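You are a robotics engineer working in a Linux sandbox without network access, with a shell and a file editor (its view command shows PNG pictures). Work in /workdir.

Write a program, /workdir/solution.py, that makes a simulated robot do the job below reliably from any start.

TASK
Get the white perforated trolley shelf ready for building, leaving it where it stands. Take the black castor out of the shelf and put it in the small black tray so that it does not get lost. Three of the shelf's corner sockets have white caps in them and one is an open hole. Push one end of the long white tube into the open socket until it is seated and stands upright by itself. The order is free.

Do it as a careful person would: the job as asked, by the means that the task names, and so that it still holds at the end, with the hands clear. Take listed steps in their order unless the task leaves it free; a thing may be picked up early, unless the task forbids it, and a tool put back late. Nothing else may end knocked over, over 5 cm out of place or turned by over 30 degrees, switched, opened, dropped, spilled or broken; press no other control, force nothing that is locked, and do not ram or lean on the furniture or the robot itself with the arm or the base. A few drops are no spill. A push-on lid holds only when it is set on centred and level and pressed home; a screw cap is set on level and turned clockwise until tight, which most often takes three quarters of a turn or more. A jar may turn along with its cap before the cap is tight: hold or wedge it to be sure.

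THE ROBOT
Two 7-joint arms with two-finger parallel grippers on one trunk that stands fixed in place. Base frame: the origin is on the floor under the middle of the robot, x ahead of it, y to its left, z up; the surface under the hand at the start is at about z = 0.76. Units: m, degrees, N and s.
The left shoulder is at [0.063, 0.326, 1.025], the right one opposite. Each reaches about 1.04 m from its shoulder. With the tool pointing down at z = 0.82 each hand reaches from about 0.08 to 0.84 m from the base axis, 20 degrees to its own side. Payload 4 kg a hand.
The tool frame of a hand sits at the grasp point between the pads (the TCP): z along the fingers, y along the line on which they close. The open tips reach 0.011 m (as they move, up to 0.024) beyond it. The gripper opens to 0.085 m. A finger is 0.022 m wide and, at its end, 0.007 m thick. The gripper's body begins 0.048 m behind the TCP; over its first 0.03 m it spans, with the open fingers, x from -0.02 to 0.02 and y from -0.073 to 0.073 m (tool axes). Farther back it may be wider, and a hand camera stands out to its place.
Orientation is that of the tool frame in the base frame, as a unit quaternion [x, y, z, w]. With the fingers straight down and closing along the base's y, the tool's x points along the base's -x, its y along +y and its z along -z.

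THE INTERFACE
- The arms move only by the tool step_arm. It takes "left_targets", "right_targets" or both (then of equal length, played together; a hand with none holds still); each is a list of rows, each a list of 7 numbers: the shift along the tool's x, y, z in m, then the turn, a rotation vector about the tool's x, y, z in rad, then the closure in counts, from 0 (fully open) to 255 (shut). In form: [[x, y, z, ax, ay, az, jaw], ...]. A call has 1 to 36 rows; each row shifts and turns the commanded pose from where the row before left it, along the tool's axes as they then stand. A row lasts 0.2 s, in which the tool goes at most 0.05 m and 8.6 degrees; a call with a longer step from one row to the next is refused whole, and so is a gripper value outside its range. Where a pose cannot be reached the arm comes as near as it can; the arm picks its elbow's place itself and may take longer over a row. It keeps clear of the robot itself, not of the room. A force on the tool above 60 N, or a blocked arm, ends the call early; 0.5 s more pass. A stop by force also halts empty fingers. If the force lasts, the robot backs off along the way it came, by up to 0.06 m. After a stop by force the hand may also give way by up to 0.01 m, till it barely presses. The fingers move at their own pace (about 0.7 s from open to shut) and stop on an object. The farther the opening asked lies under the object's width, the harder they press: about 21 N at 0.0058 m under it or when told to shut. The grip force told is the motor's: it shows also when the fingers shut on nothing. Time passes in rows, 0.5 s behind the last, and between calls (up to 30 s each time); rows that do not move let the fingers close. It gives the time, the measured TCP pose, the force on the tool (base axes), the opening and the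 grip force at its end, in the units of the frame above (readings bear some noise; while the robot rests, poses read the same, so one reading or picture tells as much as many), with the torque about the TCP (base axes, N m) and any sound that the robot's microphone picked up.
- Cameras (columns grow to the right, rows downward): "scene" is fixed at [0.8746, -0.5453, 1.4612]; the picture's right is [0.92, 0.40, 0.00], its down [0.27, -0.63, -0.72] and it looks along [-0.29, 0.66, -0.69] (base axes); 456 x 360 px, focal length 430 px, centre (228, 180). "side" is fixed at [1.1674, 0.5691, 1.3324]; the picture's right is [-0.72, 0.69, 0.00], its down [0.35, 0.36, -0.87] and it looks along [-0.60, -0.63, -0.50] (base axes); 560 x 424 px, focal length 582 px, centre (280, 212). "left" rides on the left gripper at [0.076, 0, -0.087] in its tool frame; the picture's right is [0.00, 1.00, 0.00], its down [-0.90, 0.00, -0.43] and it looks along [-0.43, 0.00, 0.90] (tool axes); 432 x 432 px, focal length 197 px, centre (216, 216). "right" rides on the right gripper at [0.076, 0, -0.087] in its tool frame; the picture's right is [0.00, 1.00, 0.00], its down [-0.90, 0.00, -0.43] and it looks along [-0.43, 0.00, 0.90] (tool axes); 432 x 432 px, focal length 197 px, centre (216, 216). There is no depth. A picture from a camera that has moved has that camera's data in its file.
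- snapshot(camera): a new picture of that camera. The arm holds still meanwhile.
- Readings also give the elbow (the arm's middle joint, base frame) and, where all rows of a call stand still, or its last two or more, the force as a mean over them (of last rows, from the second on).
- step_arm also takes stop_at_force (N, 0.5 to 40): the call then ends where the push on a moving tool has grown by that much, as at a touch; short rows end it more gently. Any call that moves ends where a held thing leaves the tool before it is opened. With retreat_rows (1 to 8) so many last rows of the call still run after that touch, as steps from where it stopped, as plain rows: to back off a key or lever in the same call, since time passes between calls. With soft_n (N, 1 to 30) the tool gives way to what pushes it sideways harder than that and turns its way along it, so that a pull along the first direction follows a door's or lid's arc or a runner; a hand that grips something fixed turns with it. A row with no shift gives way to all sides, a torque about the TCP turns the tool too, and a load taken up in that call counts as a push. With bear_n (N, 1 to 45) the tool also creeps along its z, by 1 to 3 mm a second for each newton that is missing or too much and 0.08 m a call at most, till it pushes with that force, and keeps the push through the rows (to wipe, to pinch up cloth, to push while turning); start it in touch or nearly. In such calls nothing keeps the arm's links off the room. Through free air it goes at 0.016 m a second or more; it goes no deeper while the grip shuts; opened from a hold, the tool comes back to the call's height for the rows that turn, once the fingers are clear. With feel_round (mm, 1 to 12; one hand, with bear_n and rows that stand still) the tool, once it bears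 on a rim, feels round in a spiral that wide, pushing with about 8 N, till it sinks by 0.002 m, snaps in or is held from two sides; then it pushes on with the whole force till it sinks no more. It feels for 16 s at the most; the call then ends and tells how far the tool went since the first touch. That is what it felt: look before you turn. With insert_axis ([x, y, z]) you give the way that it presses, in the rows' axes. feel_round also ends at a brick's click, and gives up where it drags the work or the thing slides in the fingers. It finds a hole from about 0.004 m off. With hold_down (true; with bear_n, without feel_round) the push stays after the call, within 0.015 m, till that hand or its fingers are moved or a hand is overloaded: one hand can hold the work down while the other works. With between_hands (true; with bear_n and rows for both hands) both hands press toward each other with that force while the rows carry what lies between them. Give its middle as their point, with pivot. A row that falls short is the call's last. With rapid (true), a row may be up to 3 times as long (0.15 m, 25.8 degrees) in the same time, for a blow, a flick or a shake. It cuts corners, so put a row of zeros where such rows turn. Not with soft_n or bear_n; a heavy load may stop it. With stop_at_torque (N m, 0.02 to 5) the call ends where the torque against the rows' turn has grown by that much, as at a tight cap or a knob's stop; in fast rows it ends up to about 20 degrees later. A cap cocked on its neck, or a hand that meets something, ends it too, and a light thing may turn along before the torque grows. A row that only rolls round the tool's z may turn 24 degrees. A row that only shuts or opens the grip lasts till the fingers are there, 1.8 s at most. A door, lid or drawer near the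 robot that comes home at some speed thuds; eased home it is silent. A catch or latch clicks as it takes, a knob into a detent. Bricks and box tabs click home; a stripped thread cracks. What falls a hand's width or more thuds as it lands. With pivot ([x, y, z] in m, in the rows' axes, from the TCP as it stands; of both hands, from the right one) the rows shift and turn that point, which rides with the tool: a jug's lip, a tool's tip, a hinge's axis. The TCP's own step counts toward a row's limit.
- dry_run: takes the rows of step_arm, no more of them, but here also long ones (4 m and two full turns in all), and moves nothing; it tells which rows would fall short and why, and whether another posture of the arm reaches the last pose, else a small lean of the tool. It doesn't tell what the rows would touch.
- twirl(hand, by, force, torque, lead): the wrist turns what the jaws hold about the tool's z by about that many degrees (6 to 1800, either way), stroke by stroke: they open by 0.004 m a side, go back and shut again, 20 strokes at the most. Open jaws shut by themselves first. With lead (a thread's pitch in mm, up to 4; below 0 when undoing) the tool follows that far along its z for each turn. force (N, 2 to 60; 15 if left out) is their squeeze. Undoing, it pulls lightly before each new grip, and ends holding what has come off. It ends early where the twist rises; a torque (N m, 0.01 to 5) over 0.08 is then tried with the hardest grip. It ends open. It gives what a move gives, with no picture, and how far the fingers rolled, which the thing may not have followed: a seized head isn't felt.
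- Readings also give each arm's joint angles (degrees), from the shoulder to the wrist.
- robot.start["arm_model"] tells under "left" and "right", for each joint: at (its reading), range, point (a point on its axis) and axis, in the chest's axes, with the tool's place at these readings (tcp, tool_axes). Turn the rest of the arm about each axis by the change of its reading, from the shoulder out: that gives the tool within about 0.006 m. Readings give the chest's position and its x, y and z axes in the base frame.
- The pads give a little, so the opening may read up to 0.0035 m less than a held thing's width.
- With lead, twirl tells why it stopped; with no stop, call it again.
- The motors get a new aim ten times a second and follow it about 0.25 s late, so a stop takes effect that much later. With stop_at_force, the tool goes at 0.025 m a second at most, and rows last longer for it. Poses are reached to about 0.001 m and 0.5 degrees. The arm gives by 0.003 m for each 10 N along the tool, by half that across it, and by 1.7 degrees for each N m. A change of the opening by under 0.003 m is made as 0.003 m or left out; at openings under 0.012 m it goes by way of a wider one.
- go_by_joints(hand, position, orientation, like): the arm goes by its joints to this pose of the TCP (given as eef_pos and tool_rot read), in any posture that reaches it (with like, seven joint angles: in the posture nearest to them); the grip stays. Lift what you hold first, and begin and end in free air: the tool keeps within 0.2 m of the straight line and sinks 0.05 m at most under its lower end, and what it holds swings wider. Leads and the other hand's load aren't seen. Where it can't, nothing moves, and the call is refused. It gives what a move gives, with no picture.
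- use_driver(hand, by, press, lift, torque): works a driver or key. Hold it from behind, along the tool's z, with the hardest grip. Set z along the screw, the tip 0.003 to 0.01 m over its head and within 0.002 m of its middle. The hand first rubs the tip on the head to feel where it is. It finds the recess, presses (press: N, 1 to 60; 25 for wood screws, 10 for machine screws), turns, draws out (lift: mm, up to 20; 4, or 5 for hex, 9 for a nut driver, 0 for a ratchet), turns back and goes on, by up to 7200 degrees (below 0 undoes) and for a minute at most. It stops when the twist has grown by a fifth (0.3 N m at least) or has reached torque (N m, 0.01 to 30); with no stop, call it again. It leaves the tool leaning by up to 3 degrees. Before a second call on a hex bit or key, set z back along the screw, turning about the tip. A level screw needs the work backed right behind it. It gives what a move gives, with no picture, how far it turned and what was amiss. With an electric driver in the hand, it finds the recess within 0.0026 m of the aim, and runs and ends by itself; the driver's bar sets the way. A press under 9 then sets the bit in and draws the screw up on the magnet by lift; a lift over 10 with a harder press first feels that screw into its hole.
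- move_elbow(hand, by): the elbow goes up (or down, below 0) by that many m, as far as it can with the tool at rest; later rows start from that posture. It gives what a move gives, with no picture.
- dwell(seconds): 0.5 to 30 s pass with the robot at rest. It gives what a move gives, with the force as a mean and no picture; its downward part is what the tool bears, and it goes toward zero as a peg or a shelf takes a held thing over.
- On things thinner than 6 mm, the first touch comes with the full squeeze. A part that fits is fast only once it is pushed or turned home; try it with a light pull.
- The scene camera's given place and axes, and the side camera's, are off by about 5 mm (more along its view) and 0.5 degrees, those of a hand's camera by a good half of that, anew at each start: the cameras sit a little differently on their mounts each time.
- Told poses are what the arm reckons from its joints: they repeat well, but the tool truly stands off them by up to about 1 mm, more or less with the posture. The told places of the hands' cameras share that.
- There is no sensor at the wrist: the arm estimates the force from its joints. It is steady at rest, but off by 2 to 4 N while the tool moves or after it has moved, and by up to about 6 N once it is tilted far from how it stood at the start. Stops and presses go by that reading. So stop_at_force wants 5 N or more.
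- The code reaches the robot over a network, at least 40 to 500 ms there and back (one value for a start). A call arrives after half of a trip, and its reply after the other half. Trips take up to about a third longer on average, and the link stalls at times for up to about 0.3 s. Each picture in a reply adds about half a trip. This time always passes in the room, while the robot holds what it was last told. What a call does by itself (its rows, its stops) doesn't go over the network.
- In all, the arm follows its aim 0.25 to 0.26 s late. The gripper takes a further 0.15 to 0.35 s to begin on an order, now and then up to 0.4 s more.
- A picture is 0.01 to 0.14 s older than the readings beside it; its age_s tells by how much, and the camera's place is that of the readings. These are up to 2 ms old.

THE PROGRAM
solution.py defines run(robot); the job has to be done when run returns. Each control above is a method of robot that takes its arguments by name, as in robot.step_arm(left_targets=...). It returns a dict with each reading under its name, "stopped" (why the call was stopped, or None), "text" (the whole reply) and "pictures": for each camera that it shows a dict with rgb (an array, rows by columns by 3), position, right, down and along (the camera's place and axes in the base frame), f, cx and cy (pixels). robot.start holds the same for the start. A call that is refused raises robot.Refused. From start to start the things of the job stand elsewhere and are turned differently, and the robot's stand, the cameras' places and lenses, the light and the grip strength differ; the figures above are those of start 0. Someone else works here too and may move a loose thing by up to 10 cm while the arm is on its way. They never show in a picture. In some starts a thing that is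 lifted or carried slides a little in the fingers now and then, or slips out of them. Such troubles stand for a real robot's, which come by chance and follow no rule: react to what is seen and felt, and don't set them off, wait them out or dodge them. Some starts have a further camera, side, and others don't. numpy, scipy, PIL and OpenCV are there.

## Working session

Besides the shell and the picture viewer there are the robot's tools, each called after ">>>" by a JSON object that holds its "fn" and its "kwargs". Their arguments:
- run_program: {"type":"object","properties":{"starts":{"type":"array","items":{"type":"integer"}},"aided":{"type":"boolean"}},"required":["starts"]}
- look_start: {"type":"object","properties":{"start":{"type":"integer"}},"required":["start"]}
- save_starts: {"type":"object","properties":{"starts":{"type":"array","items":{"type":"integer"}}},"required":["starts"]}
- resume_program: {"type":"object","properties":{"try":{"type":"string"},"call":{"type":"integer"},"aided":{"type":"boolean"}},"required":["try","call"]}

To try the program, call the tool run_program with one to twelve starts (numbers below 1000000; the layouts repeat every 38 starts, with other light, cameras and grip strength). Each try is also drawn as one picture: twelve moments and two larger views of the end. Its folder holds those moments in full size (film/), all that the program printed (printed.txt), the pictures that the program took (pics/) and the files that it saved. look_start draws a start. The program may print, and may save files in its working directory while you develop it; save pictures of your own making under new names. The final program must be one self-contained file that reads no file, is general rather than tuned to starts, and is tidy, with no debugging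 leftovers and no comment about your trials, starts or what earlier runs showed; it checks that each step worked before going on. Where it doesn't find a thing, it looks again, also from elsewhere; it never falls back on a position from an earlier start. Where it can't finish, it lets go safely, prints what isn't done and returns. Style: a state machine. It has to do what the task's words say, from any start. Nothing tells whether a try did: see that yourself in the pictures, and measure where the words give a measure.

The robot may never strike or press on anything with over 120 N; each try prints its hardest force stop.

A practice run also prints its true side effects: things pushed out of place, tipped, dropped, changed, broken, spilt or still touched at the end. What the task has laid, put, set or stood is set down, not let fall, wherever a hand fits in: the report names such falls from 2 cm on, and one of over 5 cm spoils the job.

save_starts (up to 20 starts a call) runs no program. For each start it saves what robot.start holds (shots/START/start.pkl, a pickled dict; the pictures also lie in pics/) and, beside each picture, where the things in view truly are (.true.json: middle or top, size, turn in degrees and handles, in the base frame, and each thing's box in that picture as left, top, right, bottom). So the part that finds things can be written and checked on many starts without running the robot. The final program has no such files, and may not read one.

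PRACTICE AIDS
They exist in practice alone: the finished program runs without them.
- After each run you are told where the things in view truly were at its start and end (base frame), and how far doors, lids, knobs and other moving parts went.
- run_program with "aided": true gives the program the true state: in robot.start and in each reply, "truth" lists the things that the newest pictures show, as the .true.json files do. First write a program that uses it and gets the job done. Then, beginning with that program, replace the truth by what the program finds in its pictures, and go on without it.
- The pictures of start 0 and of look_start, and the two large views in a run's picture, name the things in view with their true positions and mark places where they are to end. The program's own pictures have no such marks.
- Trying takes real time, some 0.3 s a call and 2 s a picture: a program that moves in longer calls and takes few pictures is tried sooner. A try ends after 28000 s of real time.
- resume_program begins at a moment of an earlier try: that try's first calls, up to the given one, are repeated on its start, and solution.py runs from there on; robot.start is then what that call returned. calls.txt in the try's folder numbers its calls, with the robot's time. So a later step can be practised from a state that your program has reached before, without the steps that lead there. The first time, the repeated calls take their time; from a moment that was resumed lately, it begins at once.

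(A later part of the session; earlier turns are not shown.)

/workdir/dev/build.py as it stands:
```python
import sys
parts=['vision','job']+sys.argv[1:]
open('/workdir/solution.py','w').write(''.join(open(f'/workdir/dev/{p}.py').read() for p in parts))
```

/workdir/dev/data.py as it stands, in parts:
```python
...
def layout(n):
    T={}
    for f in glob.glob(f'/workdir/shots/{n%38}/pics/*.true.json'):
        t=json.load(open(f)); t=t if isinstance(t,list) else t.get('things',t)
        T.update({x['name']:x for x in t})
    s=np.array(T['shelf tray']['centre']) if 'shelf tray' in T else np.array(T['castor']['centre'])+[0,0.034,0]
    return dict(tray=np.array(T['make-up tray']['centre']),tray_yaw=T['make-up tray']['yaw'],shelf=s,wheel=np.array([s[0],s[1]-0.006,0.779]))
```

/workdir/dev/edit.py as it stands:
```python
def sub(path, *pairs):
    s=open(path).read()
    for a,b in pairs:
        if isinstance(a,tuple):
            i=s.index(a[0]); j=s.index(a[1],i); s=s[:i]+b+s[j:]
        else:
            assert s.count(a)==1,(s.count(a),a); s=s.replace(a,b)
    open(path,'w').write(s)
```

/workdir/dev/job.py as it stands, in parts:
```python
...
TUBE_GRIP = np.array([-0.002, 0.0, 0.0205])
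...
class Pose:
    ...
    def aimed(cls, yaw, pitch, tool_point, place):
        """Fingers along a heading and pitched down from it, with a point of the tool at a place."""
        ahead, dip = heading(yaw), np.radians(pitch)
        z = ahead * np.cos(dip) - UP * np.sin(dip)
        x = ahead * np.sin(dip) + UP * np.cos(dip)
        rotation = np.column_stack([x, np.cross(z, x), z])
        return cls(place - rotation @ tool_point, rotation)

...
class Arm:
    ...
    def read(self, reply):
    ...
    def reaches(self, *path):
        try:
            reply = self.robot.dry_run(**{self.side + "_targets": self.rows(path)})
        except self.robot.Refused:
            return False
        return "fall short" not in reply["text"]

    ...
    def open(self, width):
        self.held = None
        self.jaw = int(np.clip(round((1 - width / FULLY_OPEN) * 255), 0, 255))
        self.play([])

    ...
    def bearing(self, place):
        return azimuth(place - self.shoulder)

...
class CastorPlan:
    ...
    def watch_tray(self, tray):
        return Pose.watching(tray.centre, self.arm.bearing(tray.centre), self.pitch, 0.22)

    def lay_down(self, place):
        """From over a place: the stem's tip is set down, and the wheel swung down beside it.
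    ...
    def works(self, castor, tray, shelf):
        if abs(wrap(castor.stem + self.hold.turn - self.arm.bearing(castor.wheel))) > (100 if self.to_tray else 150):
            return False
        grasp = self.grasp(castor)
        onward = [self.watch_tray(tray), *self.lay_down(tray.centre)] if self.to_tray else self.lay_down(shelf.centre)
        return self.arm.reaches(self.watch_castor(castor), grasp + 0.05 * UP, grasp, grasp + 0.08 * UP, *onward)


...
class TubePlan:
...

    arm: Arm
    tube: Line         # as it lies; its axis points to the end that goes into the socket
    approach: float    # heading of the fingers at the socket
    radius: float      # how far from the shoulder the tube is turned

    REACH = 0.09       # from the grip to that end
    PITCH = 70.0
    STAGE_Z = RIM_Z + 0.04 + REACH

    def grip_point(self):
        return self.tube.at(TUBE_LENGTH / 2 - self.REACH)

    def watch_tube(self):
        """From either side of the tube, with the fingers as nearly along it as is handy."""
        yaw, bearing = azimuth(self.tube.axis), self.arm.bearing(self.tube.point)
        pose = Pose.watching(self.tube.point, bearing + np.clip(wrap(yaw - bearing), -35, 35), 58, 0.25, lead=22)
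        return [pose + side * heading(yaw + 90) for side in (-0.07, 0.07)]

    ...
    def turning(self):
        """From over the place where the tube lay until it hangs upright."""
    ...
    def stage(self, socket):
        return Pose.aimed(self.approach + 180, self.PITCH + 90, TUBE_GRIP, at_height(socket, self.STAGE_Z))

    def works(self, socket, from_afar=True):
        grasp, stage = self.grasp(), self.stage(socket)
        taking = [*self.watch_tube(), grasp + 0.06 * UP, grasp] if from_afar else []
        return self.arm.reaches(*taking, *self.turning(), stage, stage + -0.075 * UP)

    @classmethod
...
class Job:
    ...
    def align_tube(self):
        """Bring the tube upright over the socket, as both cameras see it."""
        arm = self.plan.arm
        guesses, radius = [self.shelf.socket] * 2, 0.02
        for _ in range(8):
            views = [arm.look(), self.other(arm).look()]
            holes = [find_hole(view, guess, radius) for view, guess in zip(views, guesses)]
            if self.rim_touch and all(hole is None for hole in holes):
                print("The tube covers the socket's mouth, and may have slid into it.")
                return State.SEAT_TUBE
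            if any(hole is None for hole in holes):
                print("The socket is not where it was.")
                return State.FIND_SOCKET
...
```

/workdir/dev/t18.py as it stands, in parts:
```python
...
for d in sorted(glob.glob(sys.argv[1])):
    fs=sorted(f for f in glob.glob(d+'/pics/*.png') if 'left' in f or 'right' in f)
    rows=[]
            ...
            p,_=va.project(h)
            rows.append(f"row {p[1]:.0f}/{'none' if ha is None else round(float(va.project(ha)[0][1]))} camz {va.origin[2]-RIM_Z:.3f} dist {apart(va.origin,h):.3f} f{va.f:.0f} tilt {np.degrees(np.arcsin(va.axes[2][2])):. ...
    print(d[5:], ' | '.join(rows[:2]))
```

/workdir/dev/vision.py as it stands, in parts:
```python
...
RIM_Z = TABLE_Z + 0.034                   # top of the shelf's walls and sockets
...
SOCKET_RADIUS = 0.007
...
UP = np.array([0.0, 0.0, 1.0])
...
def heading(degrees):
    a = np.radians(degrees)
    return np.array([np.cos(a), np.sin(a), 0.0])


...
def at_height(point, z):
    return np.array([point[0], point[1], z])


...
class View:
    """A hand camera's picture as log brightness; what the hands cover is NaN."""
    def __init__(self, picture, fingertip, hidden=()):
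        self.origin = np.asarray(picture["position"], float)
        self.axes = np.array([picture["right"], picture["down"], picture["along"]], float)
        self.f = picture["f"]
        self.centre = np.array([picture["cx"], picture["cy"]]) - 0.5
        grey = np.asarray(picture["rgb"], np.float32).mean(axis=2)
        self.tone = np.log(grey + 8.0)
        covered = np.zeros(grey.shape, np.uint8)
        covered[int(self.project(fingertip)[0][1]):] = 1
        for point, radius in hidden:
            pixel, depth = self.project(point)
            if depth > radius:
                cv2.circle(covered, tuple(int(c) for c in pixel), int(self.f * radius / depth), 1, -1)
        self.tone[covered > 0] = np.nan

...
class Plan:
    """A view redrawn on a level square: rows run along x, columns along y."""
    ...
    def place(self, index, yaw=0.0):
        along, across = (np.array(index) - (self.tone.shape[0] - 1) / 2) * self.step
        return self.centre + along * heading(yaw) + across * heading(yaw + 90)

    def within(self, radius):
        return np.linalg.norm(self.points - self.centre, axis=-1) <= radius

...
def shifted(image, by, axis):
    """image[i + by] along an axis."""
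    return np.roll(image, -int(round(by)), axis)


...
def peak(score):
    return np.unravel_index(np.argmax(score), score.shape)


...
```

```bash
cd /workdir; head -50 runs/024_start2037/detail.txt | cut -c1-260; sed -n '50,75p' runs/024_start2037/detail.txt | cut -c1-260
```

```text
choose t=0.0 
find_castor t=0.0 
       r [ 0.4608 -0.1816  1.0554] F[-1.3 -2.5  2.2] w0.0851 g0.1  
       l [0.4612 0.1223 1.0554] F[-1.3 -0.4 -3.3] w0.0851 g0.0  
   find_shelf Shelf(centre=array([ 0.7211, -0.122 ,  0.794 ]), yaw=np.float64(90.5), score=0.96425461769104, socket=array([0.6408, 0.0173, 0.794 ]))
   find_tray Tray(centre=array([ 0.9117, -0.049 ,  0.772 ]), yaw=np.float64(67.5), score=0.903343023255814)
   find_castor Castor(wheel=array([ 0.7161, -0.131 ,  0.779 ]), stem=np.float64(270.0), side=0, score=0.8304059505462646)
locate_castor t=20.0 {'arm': 'right', 'pitch': 55, 'hold': Hold(turn=180, opening=0.044, along=0.0, back=0.0, rise=0.0), 'to_tray': True} clear 0.0506
       l [0.4053 0.3619 1.0551] F[-1.5 -0.4 -1.7] w0.0851 g0.1  
       r [ 0.7163 -0.2187  0.854 ] F[ 0.1 -2.1  1.1] w0.0851 g0.1  
   find_castor Castor(wheel=array([ 0.7181, -0.127 ,  0.779 ]), stem=np.float64(270.0), side=0, score=0.8041243553161621)
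take_castor t=33.0 {'arm': 'right', 'pitch': 55, 'hold': Hold(turn=180, opening=0.044, along=0.0, back=0.0, rise=0.0), 'to_tray': True} clear 0.0526
       r [ 0.7161 -0.2187  0.8538] F[ 0.  -2.2  1.2] w0.044 g0.1  
       r [ 0.7179 -0.1327  0.8369] F[ 0.1 -2.3  3.2] w0.044 g0.1  
       r [ 0.718  -0.1317  0.7926] F[-0.4 -1.9  1.2] w0.044 g0.0  
       r [ 0.7181 -0.1318  0.7929] F[-0.4 -1.9  1.3] w0.0237 g43.2  
       r [ 0.7179 -0.1323  0.8732] F[ 0.4 -1.3  1.3] w0.0237 g42.8  
carry_castor t=43.5 
       r [ 0.7909 -0.088   0.8775] F[ 0.6 -2.9  3.1] w0.0237 g42.7  
   find_tray Tray(centre=array([ 0.9152, -0.0455,  0.772 ]), yaw=np.float64(67.5), score=0.8326817826426895)
lay_castor t=46.8 
       r [ 0.9203 -0.0442  0.872 ] F[-0.2 -1.2  2.9] w0.0237 g42.7  
recover t=49.5 
       r [ 0.9194 -0.0441  0.8732] F[ 0.2 -2.1  0.9] w0.0237 g42.9  
       r [ 0.7362 -0.1174  0.8316] F[-0.5 -1.4  0.7] w0.0237 g42.6  
       r [ 0.7045 -0.1269  0.7948] F[-1.4 -1.4  1.7] w0.0237 g42.6  
       r [ 0.7049 -0.1273  0.7932] F[-1.5 -1.2  3. ] w0.0237 g43.2 stopped in row 5 (right hand): the force on the tool changed by as much as was asked; the commanded pose now lies on the row's line, as far along as t 
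       r [ 0.7049 -0.1272  0.7931] F[-1.6 -1.   2.4] w0.0392 g0.2  
       r [ 0.7043 -0.1272  0.8533] F[ 0.  -0.7  1.7] w0.0392 g0.1  
       r [ 0.6608 -0.1406  0.9994] F[ 0.4 -0.9  0.4] w0.0392 g0.0  
choose t=66.9 
find_castor t=66.9 
       r [ 0.6608 -0.1406  1.    ] F[ 0.2 -1.2  0. ] w0.0851 g0.0  
       r [ 0.4606 -0.1813  1.0553] F[-1.1 -2.8  2.8] w0.0851 g0.1  
       l [0.4614 0.1218 1.0553] F[-1.1  1.  -1.2] w0.0851 g0.2  
   find_shelf Shelf(centre=array([ 0.7211, -0.122 ,  0.794 ]), yaw=np.float64(90.5), score=0.946855902671814, socket=array([0.6408, 0.0173, 0.794 ]))
   find_tray Tray(centre=array([ 0.9129, -0.0487,  0.772 ]), yaw=np.float64(67.5), score=0.8979444644789037)
   find_castor Castor(wheel=array([ 0.7101, -0.13  ,  0.779 ]), stem=np.float64(15.0), side=0, score=0.7884096503257751)
locate_castor t=75.3 {'arm': 'right', 'pitch': 45, 'hold': Hold(turn=0, opening=0.044, along=0.0, back=0.0, rise=0.0), 'to_tray': True} clear 0.0395
       l [0.4057 0.362  1.0551] F[-1.6 -1.2 -1.1] w0.0851 g0.1  
       r [ 0.6054 -0.1597  0.853 ] F[-1.2 -2.1  2.4] w0.0851 g0.0  
   find_castor Castor(wheel=array([ 0.7111, -0.125 ,  0.779 ]), stem=np.float64(18.0), side=0, score=0.745993435382843)
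take_castor t=87.3 {'arm': 'right', 'pitch': 45, 'hold': Hold(turn=0, opening=0.044, along=0.0, back=0.0, rise=0.0), 'to_tray': True} clear 0.0392
       r [ 0.6053 -0.1598  0.8532] F[-1.2 -2.1  2.4] w0.0445 g0.1  
       r [ 0.7036 -0.1272  0.8362] F[-0.4 -2.5  1. ] w0.0445 g0.0  
       r [ 0.7036 -0.1277  0.7903] F[-1.7 -1.   3.1] w0.0445 g0.1  
       r [ 0.7036 -0.1277  0.7905] F[-1.7 -1.1  3.2] w0.0237 g42.8  
       r [ 0.7035 -0.1267  0.8724] F[ 0.4 -1.9  1.5] w0.0237 g42.2  
carry_castor t=98.2 
       r [ 0.7604 -0.099   0.8768] F[-1.1 -1.1  1.8] w0.0237 g42.4  
       r [ 0.7604 -0.099   0.8768] F[-1.1 -1.1  1.8] w0.0237 g42.4  
   find_tray Tray(centre=array([ 0.9146, -0.0451,  0.772 ]), yaw=np.float64(60.0), score=0.8831929696082021)
lay_castor t=99.8 
       r [ 0.8869 -0.0544  0.8287] F[-2.1 -1.   1.9] w0.0237 g43.0  
       r [ 0.918  -0.0442  0.794 ] F[-1.1 -1.8  1.4] w0.0237 g42.9  
       r [ 0.9192 -0.043   0.7935] F[-1.3 -2.   3.6] w0.0237 g42.4 stopped in row 6 (right hand): the force on the tool changed by as much as was asked; the commanded pose now lies on the row's line, as far along as t 
     tray_is_there True
       r [ 0.9184 -0.0437  0.793 ] F[-2.1 -0.8  1.6] w0.0392 g0.0  
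       r [ 0.9187 -0.0445  0.8531] F[-0.5 -2.5  0.8] w0.0392 g0.1  
check_tray t=113.4 
       r [ 0.7615 -0.096   0.877 ] F[ 0.  -1.7  3.2] w0.0392 g0.0  
   find_tray Tray(centre=array([ 0.9147, -0.0453,  0.772 ]), yaw=np.float64(60.0), score=0.8851674641148325)
     tray_is_filled True
       r [ 0.7613 -0.096   0.9767] F[-2.2 -1.6  1.7] w0.0392 g0.0  
choose t=118.0 
find_tube t=118.0 
       r [ 0.7613 -0.096   0.977 ] F[-2.2 -1.5  1.7] w0.0851 g0.1  
       r [ 0.4602 -0.182   1.0555] F[-1.8 -0.4  3.5] w0.0851 g0.0  
       l [0.4609 0.1216 1.0554] F[-0.8  0.1 -0.2] w0.0851 g0.0  
   find_shelf Shelf(centre=array([ 0.7211, -0.122 ,  0.794 ]), yaw=np.float64(90.5), score=0.9255678653717041, socket=array([0.6408, 0.0173, 0.794 ]))
   find_tube Line(point=array([0.724, 0.122, 0.766]), axis=array([1., 0., 0.]), score=0.8700769543647766)
       r [ 0.406  -0.3622  1.0556] F[-1.6 -1.9  0.3] w0.0851 g0.0  
locate_tube t=137.7 {'arm': 'left', 'tube': Line(point=array([0.724, 0.122, 0.766]), axis=array([1., 0., 0.]), score=0.0), 'approach': -48.11150197098861, 'radius': 0.62}
       l [0.5697 0.052  0.9014] F[-1.  -1.  -0.9] w0.0851 g0.2  
       l [0.5692 0.193  0.902 ] F[-1.3  0.4 -0.3] w0.0851 g0.1  
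     trace_tube Line(point=array([0.72  , 0.1166, 0.7656]), axis=array([ 0.9999, -0.0127, -0.0034]), score=0.5642802715301514)
```

```bash
cd /workdir; python dev/build.py; python - <<'E'
import re
s=open('dev/t18.py').read()
s=s.replace("""off {np.linalg.norm(h-guess)*1000:.1f}")""","""off {np.linalg.norm(h-guess)*1000:.1f} holder off {-1 if ha is None else np.linalg.norm(ha-guess)*1000:.1f}")""").replace("rows[:2]","rows[:1+('200023' in d)]")
open('dev/t18.py','w').write(s)
E
python dev/t18.py 'runs/0[12][0-9]_*' | awk '{print $1,$3,$(NF-3),$NF}' | sort -k4 -n -r | head -14; python - <<'E'
import sys; sys.path.insert(0,'/workdir/dev')
from data import *
T=[(n,layout(n)['tray']) for n in range(38)]
r=[(round(float(min(np.hypot(t[0]-0.063,t[1]-0.326*s) for s in (1,-1))),3),n,t[:2].round(3).tolist()) for n,t in T]
print(sorted(r)[-8:])
E
```

```text
011_start101 50/58 7.3 14.5
012_start113 43/37 6.8 9.8
011_start100 58/44 1.8 9.6
011_start104 56/62 4.5 9.4
012_start117 49/60 3.7 9.0
012_start112 50/53 2.7 8.1
012_start118 53/61 4.6 7.4
011_start107 69/71 5.6 7.3
011_start102 47/44 3.5 6.5
012_start116 48/46 8.7 6.4
012_start115 51/50 5.1 6.3
011_start109 63/60 3.4 6.3
012_start122 58/63 4.6 5.9
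012_start119 35/33 4.4 5.4
[(0.882, 28, [0.929, -0.158]), (0.885, 19, [0.896, 0.028]), (0.894, 23, [0.912, -0.046]), (0.897, 5, [0.947, -0.176]), (0.901, 6, [0.915, -0.033]), (0.904, 24, [0.941, -0.11]), (0.916, 36, [0.948, 0.088]), (0.919, 31, [0.949, -0.083])]awk: cmd. line:1: (FILENAME=- FNR=26) fatal: attempt to access field -2
```

```bash
cd /workdir; python dev/t18.py 'runs/0[12][0-9]_*' | grep row | awk '{print $1,$3,$(NF-3),$NF}' | sort -k4 -n -r | head -12
```

```text
022_start131 62/78 4.0 19.8
021_start17 52/60 13.9 14.9
011_start101 50/58 7.3 14.5
018_start10 52/57 8.2 13.1
023_start700030 58/67 5.3 12.8
023_start200023 29/none 4.2 12.5
023_start20014 65/74 3.0 11.8
015_start1 61/68 4.9 11.8
021_start20 39/54 3.9 11.5
022_start135 58/68 2.4 11.3
022_start134 51/38 2.1 11.3
018_start9 62/64 5.9 10.3
```

```bash
cd /workdir; cat > dev/t19.py <<'E'
import sys, glob, json, os, time, numpy as np, cv2
sys.path.insert(0,'dev')
from vision import *
from PIL import Image
def load(f):
    j=json.load(open(f.replace('.png','.json'))); j['rgb']=np.array(Image.open(f).convert('RGB')); return j
def mk(j):
    o=np.array(j['position']); tip=o+np.array(j['along'])*0.12+np.array(j['down'])*0.012
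    return View(j,tip)
def scores(view, guess, reach):
    plan = Plan(view, guess, RIM_Z, reach + 0.010, 0.00025)
    slopes = np.gradient(cv2.GaussianBlur(plan.tone, (0, 0), 1.5))
    directions = [heading(degrees) for degrees in range(0, 360, 10)]
    score = np.zeros(plan.tone.shape)
    for outward in directions:
        rise = np.nan_to_num(np.tanh((slopes[0] * outward[0] + slopes[1] * outward[1]) / 0.05))
        offset = outward * (SOCKET_RADIUS - 0.0003) / plan.step
        score += shifted(shifted(rise, offset[0], 0), offset[1], 1) / len(directions)
    score[~plan.within(reach)] = -1.0
    i=peak(cv2.GaussianBlur(score, (0, 0), 1.0)); best=score[i]
    yy,xx=np.indices(score.shape); score[np.hypot(yy-i[0],xx-i[1])*plan.step<0.005]=-1
    return best, score.max(), np.linalg.norm(plan.place(i)-guess)
R=[]
for d in sorted(glob.glob(sys.argv[1])):
    fs=sorted(f for f in glob.glob(d+'/pics/*.png') if 'left' in f or 'right' in f)
    for a,b in zip(fs,fs[1:]):
        ja=json.load(open(a.replace('.png','.json')))
        if ja['down'][2]>0.9 and int(os.path.basename(b)[:3])==int(os.path.basename(a)[:3])+1:
            ja,jb=load(a),load(b)
            if jb['down'][2]>0: continue
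            vb=mk(jb); va=mk(ja)
            ray=vb.axes[2]-np.tan(np.radians(8.5))*vb.axes[1]
            guess=vb.origin+ray*(RIM_Z-vb.origin[2])/ray[2]
            R.append((d[5:],*scores(va,guess,0.035),*scores(vb,guess,0.035)))
            break
for k,name,rev in ((1,'holder best',False),(2,'holder rest',True),(3,'holder off',True),(4,'watcher best',False),(5,'watcher rest',True)):
    print(name,[(r[0],round(float(r[k]),3)) for r in sorted(R,key=lambda r:r[k],reverse=rev)[:5]])
print(len(R))
E
python dev/t19.py 'runs/0[12][0-9]_*'
```

```text
holder best [('015_start7', 0.215), ('023_start200023', 0.51), ('018_start10', 0.885), ('012_start121', 0.911), ('021_start20', 0.913)]
holder rest [('022_start134', 0.509), ('011_start111', 0.452), ('023_start500035', 0.442), ('024_start2037', 0.441), ('012_start112', 0.438)]
holder off [('022_start131', 0.02), ('023_start200023', 0.017), ('015_start7', 0.017), ('021_start17', 0.015), ('011_start101', 0.015)]
watcher best [('015_start7', 0.165), ('021_start20', 0.606), ('018_start7', 0.773), ('016_start7', 0.788), ('012_start121', 0.793)]
watcher rest [('016_start6', 0.579), ('022_start127', 0.569), ('016_start10', 0.547), ('015_start3', 0.531), ('022_start126', 0.521)]
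78
```

```bash
cd /workdir; python - <<'E'
import sys; sys.path.insert(0,'dev')
from edit import sub
sub('dev/job.py',
("""        onward = [self.watch_tray(tray), *self.lay_down(tray.centre)] if self.to_tray else self.lay_down(shelf.centre)
""","""        far_side = tray.centre + 0.015 * heading(self.arm.bearing(tray.centre))    # leaves some reach to spare
        onward = [self.watch_tray(tray), *self.lay_down(far_side)] if self.to_tray else self.lay_down(shelf.centre)
"""),
("""    STAGE_Z = RIM_Z + 0.04 + REACH
""","""    STAGE_Z = RIM_Z + 0.04 + REACH
    SHORT = 0.015      # how far it first stops short of the socket, to have it well inside the picture
"""),
("""        return Pose.aimed(self.approach + 180, self.PITCH + 90, TUBE_GRIP, at_height(socket, self.STAGE_Z))
""","""        place = at_height(socket - self.SHORT * heading(self.approach), self.STAGE_Z)
        return Pose.aimed(self.approach + 180, self.PITCH + 90, TUBE_GRIP, place)
"""),
("""        return self.arm.reaches(*taking, *self.turning(), stage, stage + -0.075 * UP)
""","""        seated = stage + (self.SHORT * heading(self.approach) - 0.075 * UP)
        return self.arm.reaches(*taking, *self.turning(), stage, seated)
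"""),
("[self.shelf.socket] * 2, 0.02\n","[self.shelf.socket] * 2, 0.03\n"))
E
python dev/build.py debug; cat dev/brief.py; python -c "print([38*k+n for k,n in zip(range(40,50),(31,36,24,6,5,23,19,28,29,17))])"
```

```text
import sys,glob,re
for d in sorted(glob.glob(sys.argv[1])):
    print('==',d)
    for l in open(d+'/detail.txt'):
        if re.match(sys.argv[2] if len(sys.argv)>2 else r'(locate|take)_',l): print('  ',l.strip().replace('np.float64','').replace('array','')[:int(sys.argv[3]) if len(sys.argv)>3 else 170])
[1551, 1594, 1620, 1640, 1677, 1733, 1767, 1814, 1853, 1879]
```

>>> {"fn": "run_program", "kwargs": {"starts": [2037,200023,1551,1594,1620,1640,1677,1733,1767,1814,1853,1879]}}

```text
start 2037: the program ran to its end; ended at 153 s after 74 calls; force stops 0; side effects: none; picture: runs/025_start2037/film.png
truly, at the start (base frame, m): castor middle [0.72, -0.154, 0.77], turned -90.0 degrees; make-up tray middle [0.912, -0.046, 0.772], turned -27.0 degrees; plastic tube middle [0.72, 0.12, 0.766], turned 89.0 degrees; single tray near right corner socket top [0.641, 0.02, 0.778], turned -90.0 degrees; end cap middle [0.641, -0.26, 0.786], turned -90.0 degrees; first castor wheel middle [0.72, -0.126, 0.779], turned to -94.9 degrees (shut 0.0, open 360.0)
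truly, at the end (base frame, m): castor middle [0.931, -0.041, 0.773], turned 20.0 degrees; make-up tray middle [0.912, -0.046, 0.772], turned -27.0 degrees; plastic tube middle [0.641, 0.02, 0.901], turned -47.0 degrees; single tray near right corner socket top [0.641, 0.02, 0.778], turned -90.0 degrees; end cap middle [0.64, -0.26, 0.786], turned -96.0 degrees; shelf tray middle [0.72, -0.12, 0.777], turned -90.0 degrees; end cap middle [0.8, 0.02, 0.786], turned -96.0 degrees; end cap middle [0.799, -0.26, 0.786], turned -97.0 degrees; first castor wheel middle [0.904, -0.049, 0.78], turned to -245.7 degrees (shut 0.0, open 360.0)
truly, parts that move: first castor wheel turns from 0 (shut) to 360 (open) degrees: -94.9 at the start, -245.7 to -93.7 on the way, -245.7 at the end; first castor swivel turns from 0 (shut) to 360 (open) degrees: 0 at the start, -1.2 to 1.3 on the way, 1.3 at the end
The castor is in the tray.
The tube stands in the socket.

start 200023: the program ran to its end; ended at 166 s after 79 calls; force stops 0; side effects: none; picture: runs/025_start200023/film.png
truly, at the start (base frame, m): castor middle [0.72, -0.154, 0.77], turned -90.0 degrees; make-up tray middle [0.885, -0.132, 0.772], turned 174.0 degrees; plastic tube middle [0.72, 0.12, 0.766], turned 89.0 degrees; single tray near right corner socket top [0.641, 0.02, 0.778], turned -90.0 degrees; end cap middle [0.641, -0.26, 0.786], turned -90.0 degrees; first castor swivel middle [0.72, -0.132, 0.777], turned to 0.0 degrees (shut 0.0, open 360.0); first castor wheel middle [0.72, -0.126, 0.779], turned to -94.9 degrees (shut 0.0, open 360.0); shelf tray middle [0.72, -0.12, 0.777], turned -90.0 degrees; end cap middle [0.799, -0.26, 0.786], turned -90.0 degrees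; end cap middle [0.799, 0.02, 0.786], turned -90.0 degrees
truly, at the end (base frame, m): castor middle [0.906, -0.129, 0.773], turned 15.0 degrees; make-up tray middle [0.885, -0.132, 0.772], turned 174.0 degrees; plastic tube middle [0.642, 0.021, 0.901], turned -49.0 degrees; single tray near right corner socket top [0.642, 0.021, 0.778], turned -90.0 degrees; end cap middle [0.64, -0.259, 0.786], turned -84.0 degrees; shelf tray middle [0.721, -0.119, 0.777], turned -90.0 degrees; end cap middle [0.801, 0.02, 0.786], turned -84.0 degrees; end cap middle [0.8, -0.26, 0.786], turned -97.0 degrees; first castor wheel middle [0.879, -0.136, 0.78], turned to -242.7 degrees (shut 0.0, open 360.0); first castor swivel middle [0.885, -0.134, 0.779], turned to 0.8 degrees (shut 0.0, open 360.0)
truly, parts that move: first castor swivel turns from 0 (shut) to 360 (open) degrees: 0 at the start, 0 to 0.8 on the way, 0.8 at the end; first castor wheel turns from 0 (shut) to 360 (open) degrees: -94.9 at the start, -247.2 to -94.9 on the way, -242.7 at the end
The castor is in the tray.
The tube stands in the socket.

start 1551: the program ran to its end; ended at 171 s after 88 calls; force stops 0; side effects: none; picture: runs/025_start1551/film.png
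truly, at the start (base frame, m): castor middle [0.72, -0.204, 0.77], turned -90.0 degrees; make-up tray middle [0.949, -0.083, 0.772], turned 6.0 degrees; plastic tube middle [0.72, 0.07, 0.766], turned 89.0 degrees; single tray near right corner socket top [0.64, -0.03, 0.778], turned -90.0 degrees; end cap middle [0.641, -0.31, 0.786], turned -90.0 degrees; first castor wheel middle [0.72, -0.176, 0.779], turned to -94.9 degrees (shut 0.0, open 360.0); first castor swivel middle [0.72, -0.182, 0.777], turned to 0.0 degrees (shut 0.0, open 360.0); end cap middle [0.799, -0.03, 0.786], turned -90.0 degrees; shelf tray middle [0.72, -0.17, 0.777], turned -90.0 degrees
truly, at the end (base frame, m): castor middle [0.967, -0.078, 0.773], turned 14.0 degrees; make-up tray middle [0.949, -0.083, 0.772], turned 6.0 degrees; plastic tube middle [0.641, -0.03, 0.901], turned 47.0 degrees; single tray near right corner socket top [0.641, -0.03, 0.778], turned -90.0 degrees; end cap middle [0.64, -0.311, 0.786], turned -83.0 degrees; shelf tray middle [0.72, -0.17, 0.777], turned -90.0 degrees; end cap middle [0.8, -0.03, 0.786], turned -83.0 degrees; end cap middle [0.8, -0.311, 0.786], turned -97.0 degrees
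truly, parts that move: first castor wheel turns from 0 (shut) to 360 (open) degrees: -94.9 at the start, -246.8 to -94.6 on the way, -245.2 at the end; first castor swivel turns from 0 (shut) to 360 (open) degrees: 0 at the start, -0.6 to 0.2 on the way, -0.6 at the end; lower organiser drawer slides from 0 (shut) to 120 (open) mm: 0 at the start, 0 to 0 on the way, 0 at the end
The castor is in the tray.
The tube stands in the socket.

start 1594: the program ran to its end; ended at 167 s after 78 calls; force stops 0; side effects: none; picture: runs/025_start1594/film.png
truly, at the start (base frame, m): castor middle [0.72, -0.104, 0.77], turned -90.0 degrees; make-up tray middle [0.948, 0.088, 0.772], turned 109.0 degrees; plastic tube middle [0.72, 0.17, 0.766], turned 89.0 degrees; single tray near right corner socket top [0.641, 0.07, 0.778], turned -90.0 degrees; end cap middle [0.641, -0.21, 0.786], turned -90.0 degrees; first castor wheel middle [0.72, -0.076, 0.779], turned to -94.9 degrees (shut 0.0, open 360.0); first castor swivel middle [0.72, -0.082, 0.777], turned to 0.0 degrees (shut 0.0, open 360.0); shelf tray middle [0.72, -0.07, 0.777], turned -90.0 degrees; end cap middle [0.799, 0.07, 0.786], turned -90.0 degrees
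truly, at the end (base frame, m): castor middle [0.937, 0.092, 0.773], turned 165.0 degrees; make-up tray middle [0.948, 0.088, 0.772], turned 109.0 degrees; plastic tube middle [0.642, 0.069, 0.901], turned -44.0 degrees; single tray near right corner socket top [0.642, 0.069, 0.778], turned -90.0 degrees; end cap middle [0.641, -0.211, 0.786], turned -83.0 degrees; shelf tray middle [0.721, -0.071, 0.777], turned -90.0 degrees; end cap middle [0.801, 0.069, 0.786], turned -83.0 degrees; end cap middle [0.8, -0.211, 0.786], turned -97.0 degrees
truly, parts that move: first castor wheel turns from 0 (shut) to 360 (open) degrees: -94.9 at the start, -250.7 to -94.6 on the way, -245.5 at the end; first castor swivel turns from 0 (shut) to 360 (open) degrees: 0 at the start, 0 to 0.1 on the way, 0.1 at the end
The castor is in the tray.
The tube stands in the socket.

start 1620: the program ran to its end; ended at 149 s after 74 calls; force stops 0; side effects: none; picture: runs/025_start1620/film.png
truly, at the start (base frame, m): castor middle [0.72, -0.104, 0.77], turned -90.0 degrees; make-up tray middle [0.941, -0.11, 0.772], turned -43.0 degrees; plastic tube middle [0.72, 0.17, 0.766], turned 89.0 degrees; single tray near right corner socket top [0.641, 0.07, 0.778], turned -90.0 degrees
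truly, at the end (base frame, m): castor middle [0.962, -0.111, 0.773], turned 11.0 degrees; make-up tray middle [0.941, -0.11, 0.772], turned -43.0 degrees; plastic tube middle [0.64, 0.071, 0.901], turned -43.0 degrees; single tray near right corner socket top [0.64, 0.071, 0.778], turned -90.0 degrees; shelf tray middle [0.719, -0.069, 0.777], turned -90.0 degrees; end cap middle [0.799, 0.071, 0.786], turned -83.0 degrees; end cap middle [0.799, -0.209, 0.786], turned -97.0 degrees
truly, parts that move: first castor swivel turns from 0 (shut) to 360 (open) degrees: 0 at the start, -1.2 to 0 on the way, -1.2 at the end; first castor wheel turns from 0 (shut) to 360 (open) degrees: -94.9 at the start, -246 to -94.7 on the way, -246 at the end
The castor is in the tray.
The tube stands in the socket.

start 1640: the program ran to its end; ended at 183 s after 87 calls; force stops 0; side effects: none; picture: runs/025_start1640/film.png
truly, at the start (base frame, m): castor middle [0.72, -0.104, 0.77], turned -90.0 degrees; make-up tray middle [0.915, -0.033, 0.772], turned -45.0 degrees; plastic tube middle [0.72, 0.17, 0.766], turned 89.0 degrees; single tray near right corner socket top [0.641, 0.07, 0.778], turned -90.0 degrees; end cap middle [0.641, -0.21, 0.786], turned -90.0 degrees; first castor swivel middle [0.72, -0.082, 0.777], turned to 0.0 degrees (shut 0.0, open 360.0); first castor wheel middle [0.72, -0.076, 0.779], turned to -94.9 degrees (shut 0.0, open 360.0); shelf tray middle [0.72, -0.07, 0.777], turned -90.0 degrees; end cap middle [0.799, -0.21, 0.786], turned -90.0 degrees
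truly, at the end (base frame, m): castor middle [0.936, -0.027, 0.773], turned 15.0 degrees; make-up tray middle [0.915, -0.033, 0.772], turned -45.0 degrees; plastic tube middle [0.64, 0.07, 0.901], turned -43.0 degrees; single tray near right corner socket top [0.64, 0.07, 0.778], turned -90.0 degrees; end cap middle [0.64, -0.21, 0.786], turned -83.0 degrees; shelf tray middle [0.72, -0.07, 0.777], turned -90.0 degrees; end cap middle [0.8, 0.07, 0.786], turned -83.0 degrees; end cap middle [0.799, -0.21, 0.786], turned -97.0 degrees; first castor wheel middle [0.909, -0.036, 0.78], turned to -243.5 degrees (shut 0.0, open 360.0); first castor swivel middle [0.915, -0.034, 0.779], turned to -1.8 degrees (shut 0.0, open 360.0)
truly, parts that move: first castor swivel turns from 0 (shut) to 360 (open) degrees: 0 at the start, -2.4 to 0 on the way, -1.8 at the end; first castor wheel turns from 0 (shut) to 360 (open) degrees: -94.9 at the start, -245 to -94 on the way, -243.5 at the end
The castor is in the tray.
The tube stands in the socket.

start 1677: the program ran to its end; ended at 193 s after 80 calls; force stops 0; side effects: none; picture: runs/025_start1677/film.png
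truly, at the start (base frame, m): castor middle [0.72, -0.204, 0.77], turned -90.0 degrees; make-up tray middle [0.947, -0.176, 0.772], turned 170.0 degrees; plastic tube middle [0.72, 0.07, 0.766], turned 89.0 degrees; single tray near right corner socket top [0.64, -0.03, 0.778], turned -90.0 degrees; end cap middle [0.641, -0.31, 0.786], turned -90.0 degrees; first castor wheel middle [0.72, -0.176, 0.779], turned to -94.9 degrees (shut 0.0, open 360.0); first castor swivel middle [0.72, -0.182, 0.777], turned to 0.0 degrees (shut 0.0, open 360.0); shelf tray middle [0.72, -0.17, 0.777], turned -90.0 degrees; end cap middle [0.799, -0.03, 0.786], turned -90.0 degrees
truly, at the end (base frame, m): castor middle [0.968, -0.174, 0.773], turned 7.0 degrees; make-up tray middle [0.947, -0.176, 0.772], turned 170.0 degrees; plastic tube middle [0.641, -0.03, 0.901], turned 46.0 degrees; single tray near right corner socket top [0.641, -0.03, 0.778], turned -90.0 degrees; end cap middle [0.64, -0.31, 0.786], turned -83.0 degrees; shelf tray middle [0.72, -0.17, 0.777], turned -90.0 degrees; end cap middle [0.8, -0.03, 0.786], turned -83.0 degrees; end cap middle [0.799, -0.31, 0.786], turned -97.0 degrees
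truly, parts that move: first castor wheel turns from 0 (shut) to 360 (open) degrees: -94.9 at the start, -248 to -94.4 on the way, -244.4 at the end; first castor swivel turns from 0 (shut) to 360 (open) degrees: 0 at the start, -1.7 to 0.3 on the way, -1.7 at the end
The castor is in the tray.
The tube stands in the socket.

start 1733: the program ran to its end; ended at 166 s after 74 calls; force stops 0; side effects: none; picture: runs/025_start1733/film.png
truly, at the start (base frame, m): castor middle [0.72, -0.154, 0.77], turned -90.0 degrees; make-up tray middle [0.912, -0.046, 0.772], turned -27.0 degrees; plastic tube middle [0.72, 0.12, 0.766], turned 89.0 degrees; single tray near right corner socket top [0.641, 0.02, 0.778], turned -90.0 degrees; first castor wheel middle [0.72, -0.126, 0.779], turned to -94.9 degrees (shut 0.0, open 360.0); shelf tray middle [0.72, -0.12, 0.777], turned -90.0 degrees; first castor swivel middle [0.72, -0.132, 0.777], turned to 0.0 degrees (shut 0.0, open 360.0)
truly, at the end (base frame, m): 
truly, parts that move: first castor wheel turns from 0 (shut) to 360 (open) degrees: -94.9 at the start, -245.1 to -94.4 on the way, -244 at the end; first castor swivel turns from 0 (shut) to 360 (open) degrees: 0 at the start, 0 to 1.2 on the way, -0 at the end
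The castor is in the tray.
The tube stands in the socket.

start 1767: the program ran to its end; ended at 164 s after 75 calls; force stops 0; side effects: none; picture: runs/025_start1767/film.png
truly, at the start (base frame, m): castor middle [0.67, -0.154, 0.77], turned -90.0 degrees; make-up tray middle [0.896, 0.028, 0.772], turned 35.0 degrees; plastic tube middle [0.67, 0.12, 0.766], turned 89.0 degrees; single tray near right corner socket top [0.591, 0.02, 0.778], turned -90.0 degrees; end cap middle [0.591, -0.26, 0.786], turned -90.0 degrees; first castor wheel middle [0.67, -0.126, 0.779], turned to -94.9 degrees (shut 0.0, open 360.0); first castor swivel middle [0.67, -0.132, 0.777], turned to 0.0 degrees (shut 0.0, open 360.0); shelf tray middle [0.67, -0.12, 0.777], turned -90.0 degrees; end cap middle [0.749, -0.26, 0.786], turned -90.0 degrees; end cap middle [0.749, 0.02, 0.786], turned -90.0 degrees
truly, at the end (base frame, m): castor middle [0.885, 0.037, 0.773], turned 162.0 degrees; make-up tray middle [0.896, 0.028, 0.772], turned 35.0 degrees; plastic tube middle [0.591, 0.019, 0.901], turned -49.0 degrees; single tray near right corner socket top [0.591, 0.019, 0.778], turned -90.0 degrees; shelf tray middle [0.671, -0.121, 0.777], turned -90.0 degrees; end cap middle [0.591, -0.262, 0.786], turned -83.0 degrees; end cap middle [0.751, 0.019, 0.786], turned -83.0 degrees; end cap middle [0.75, -0.262, 0.786], turned -97.0 degrees; first castor swivel middle [0.906, 0.03, 0.779], turned to 0.6 degrees (shut 0.0, open 360.0)
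truly, parts that move: first castor wheel turns from 0 (shut) to 360 (open) degrees: -94.9 at the start, -255.2 to -93.5 on the way, -246.7 at the end; first castor swivel turns from 0 (shut) to 360 (open) degrees: 0 at the start, 0 to 1.2 on the way, 0.6 at the end
The castor is in the tray.
The tube stands in the socket.

start 1814: the program ran to its end; ended at 195 s after 80 calls; force stops 0; side effects: none; picture: runs/025_start1814/film.png
truly, at the start (base frame, m): castor middle [0.72, -0.154, 0.77], turned -90.0 degrees; make-up tray middle [0.929, -0.158, 0.772], turned 38.0 degrees; plastic tube middle [0.72, 0.12, 0.766], turned 89.0 degrees; single tray near right corner socket top [0.641, 0.02, 0.778], turned -90.0 degrees; end cap middle [0.641, -0.26, 0.786], turned -90.0 degrees; first castor swivel middle [0.72, -0.132, 0.777], turned to 0.0 degrees (shut 0.0, open 360.0); first castor wheel middle [0.72, -0.126, 0.779], turned to -94.9 degrees (shut 0.0, open 360.0); shelf tray middle [0.72, -0.12, 0.777], turned -90.0 degrees; end cap middle [0.799, -0.26, 0.786], turned -90.0 degrees; end cap middle [0.799, 0.02, 0.786], turned -90.0 degrees
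truly, at the end (base frame, m): castor middle [0.947, -0.157, 0.773], turned 12.0 degrees; make-up tray middle [0.929, -0.158, 0.772], turned 38.0 degrees; plastic tube middle [0.642, 0.02, 0.901], turned -48.0 degrees; single tray near right corner socket top [0.642, 0.02, 0.778], turned -90.0 degrees; end cap middle [0.64, -0.26, 0.786], turned -84.0 degrees; shelf tray middle [0.721, -0.12, 0.777], turned -90.0 degrees; end cap middle [0.801, 0.019, 0.786], turned -84.0 degrees; end cap middle [0.799, -0.261, 0.786], turned -84.0 degrees
truly, parts that move: first castor swivel turns from 0 (shut) to 360 (open) degrees: 0 at the start, -0.1 to 0.5 on the way, 0.5 at the end; first castor wheel turns from 0 (shut) to 360 (open) degrees: -94.9 at the start, -245.7 to -94.8 on the way, -245.3 at the end
The castor is in the tray.
The tube stands in the socket.

start 1853: the program ran to its end; ended at 152 s after 73 calls; force stops 0; side effects: none; picture: runs/025_start1853/film.png
truly, at the start (base frame, m): castor middle [0.72, -0.154, 0.77], turned -90.0 degrees; make-up tray middle [0.885, -0.132, 0.772], turned 174.0 degrees; plastic tube middle [0.72, 0.12, 0.766], turned 89.0 degrees; single tray near right corner socket top [0.641, 0.02, 0.778], turned -90.0 degrees; end cap middle [0.641, -0.26, 0.786], turned -90.0 degrees; first castor swivel middle [0.72, -0.132, 0.777], turned to 0.0 degrees (shut 0.0, open 360.0); first castor wheel middle [0.72, -0.126, 0.779], turned to -94.9 degrees (shut 0.0, open 360.0); shelf tray middle [0.72, -0.12, 0.777], turned -90.0 degrees; end cap middle [0.799, -0.26, 0.786], turned -90.0 degrees
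truly, at the end (base frame, m): castor middle [0.905, -0.13, 0.773], turned 14.0 degrees; make-up tray middle [0.885, -0.132, 0.772], turned 174.0 degrees; plastic tube middle [0.64, 0.02, 0.901], turned -48.0 degrees; single tray near right corner socket top [0.64, 0.02, 0.778], turned -90.0 degrees; end cap middle [0.64, -0.26, 0.786], turned -83.0 degrees; shelf tray middle [0.72, -0.12, 0.777], turned -90.0 degrees; end cap middle [0.8, 0.02, 0.786], turned -83.0 degrees; end cap middle [0.799, -0.261, 0.786], turned -97.0 degrees; first castor wheel middle [0.877, -0.136, 0.78], turned to -243.4 degrees (shut 0.0, open 360.0); first castor swivel middle [0.883, -0.135, 0.779], turned to 0.3 degrees (shut 0.0, open 360.0)
truly, parts that move: first castor swivel turns from 0 (shut) to 360 (open) degrees: 0 at the start, -0.2 to 0.4 on the way, 0.3 at the end; first castor wheel turns from 0 (shut) to 360 (open) degrees: -94.9 at the start, -245.7 to -94.6 on the way, -243.4 at the end
The castor is in the tray.
The tube stands in the socket.

start 1879: the program ran to its end; ended at 151 s after 76 calls; force stops 0; side effects: none; picture: runs/025_start1879/film.png
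truly, at the start (base frame, m): castor middle [0.67, -0.154, 0.77], turned -90.0 degrees; make-up tray middle [0.858, -0.045, 0.772], turned -147.0 degrees; plastic tube middle [0.67, 0.12, 0.766], turned 89.0 degrees; single tray near right corner socket top [0.591, 0.02, 0.778], turned -90.0 degrees; end cap middle [0.591, -0.26, 0.786], turned -90.0 degrees; first castor wheel middle [0.67, -0.126, 0.779], turned to -94.9 degrees (shut 0.0, open 360.0); first castor swivel middle [0.67, -0.132, 0.777], turned to 0.0 degrees (shut 0.0, open 360.0); shelf tray middle [0.67, -0.12, 0.777], turned -90.0 degrees; end cap middle [0.749, -0.26, 0.786], turned -90.0 degrees; end cap middle [0.749, 0.02, 0.786], turned -90.0 degrees
truly, at the end (base frame, m): castor middle [0.878, -0.04, 0.773], turned 19.0 degrees; make-up tray middle [0.858, -0.045, 0.772], turned -147.0 degrees; plastic tube middle [0.592, 0.021, 0.901], turned -50.0 degrees; single tray near right corner socket top [0.592, 0.021, 0.778], turned -90.0 degrees; shelf tray middle [0.671, -0.12, 0.777], turned -90.0 degrees; end cap middle [0.59, -0.26, 0.786], turned -84.0 degrees; end cap middle [0.751, 0.02, 0.786], turned -84.0 degrees; end cap middle [0.749, -0.261, 0.786], turned -97.0 degrees; first castor wheel middle [0.851, -0.05, 0.78], turned to -243.0 degrees (shut 0.0, open 360.0); first castor swivel middle [0.857, -0.048, 0.779], turned to -0.1 degrees (shut 0.0, open 360.0)
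truly, parts that move: first castor wheel turns from 0 (shut) to 360 (open) degrees: -94.9 at the start, -244.9 to -94.9 on the way, -243 at the end; first castor swivel turns from 0 (shut) to 360 (open) degrees: 0 at the start, -0.1 to 1.3 on the way, -0.1 at the end
The castor is in the tray.
The tube stands in the socket.
```

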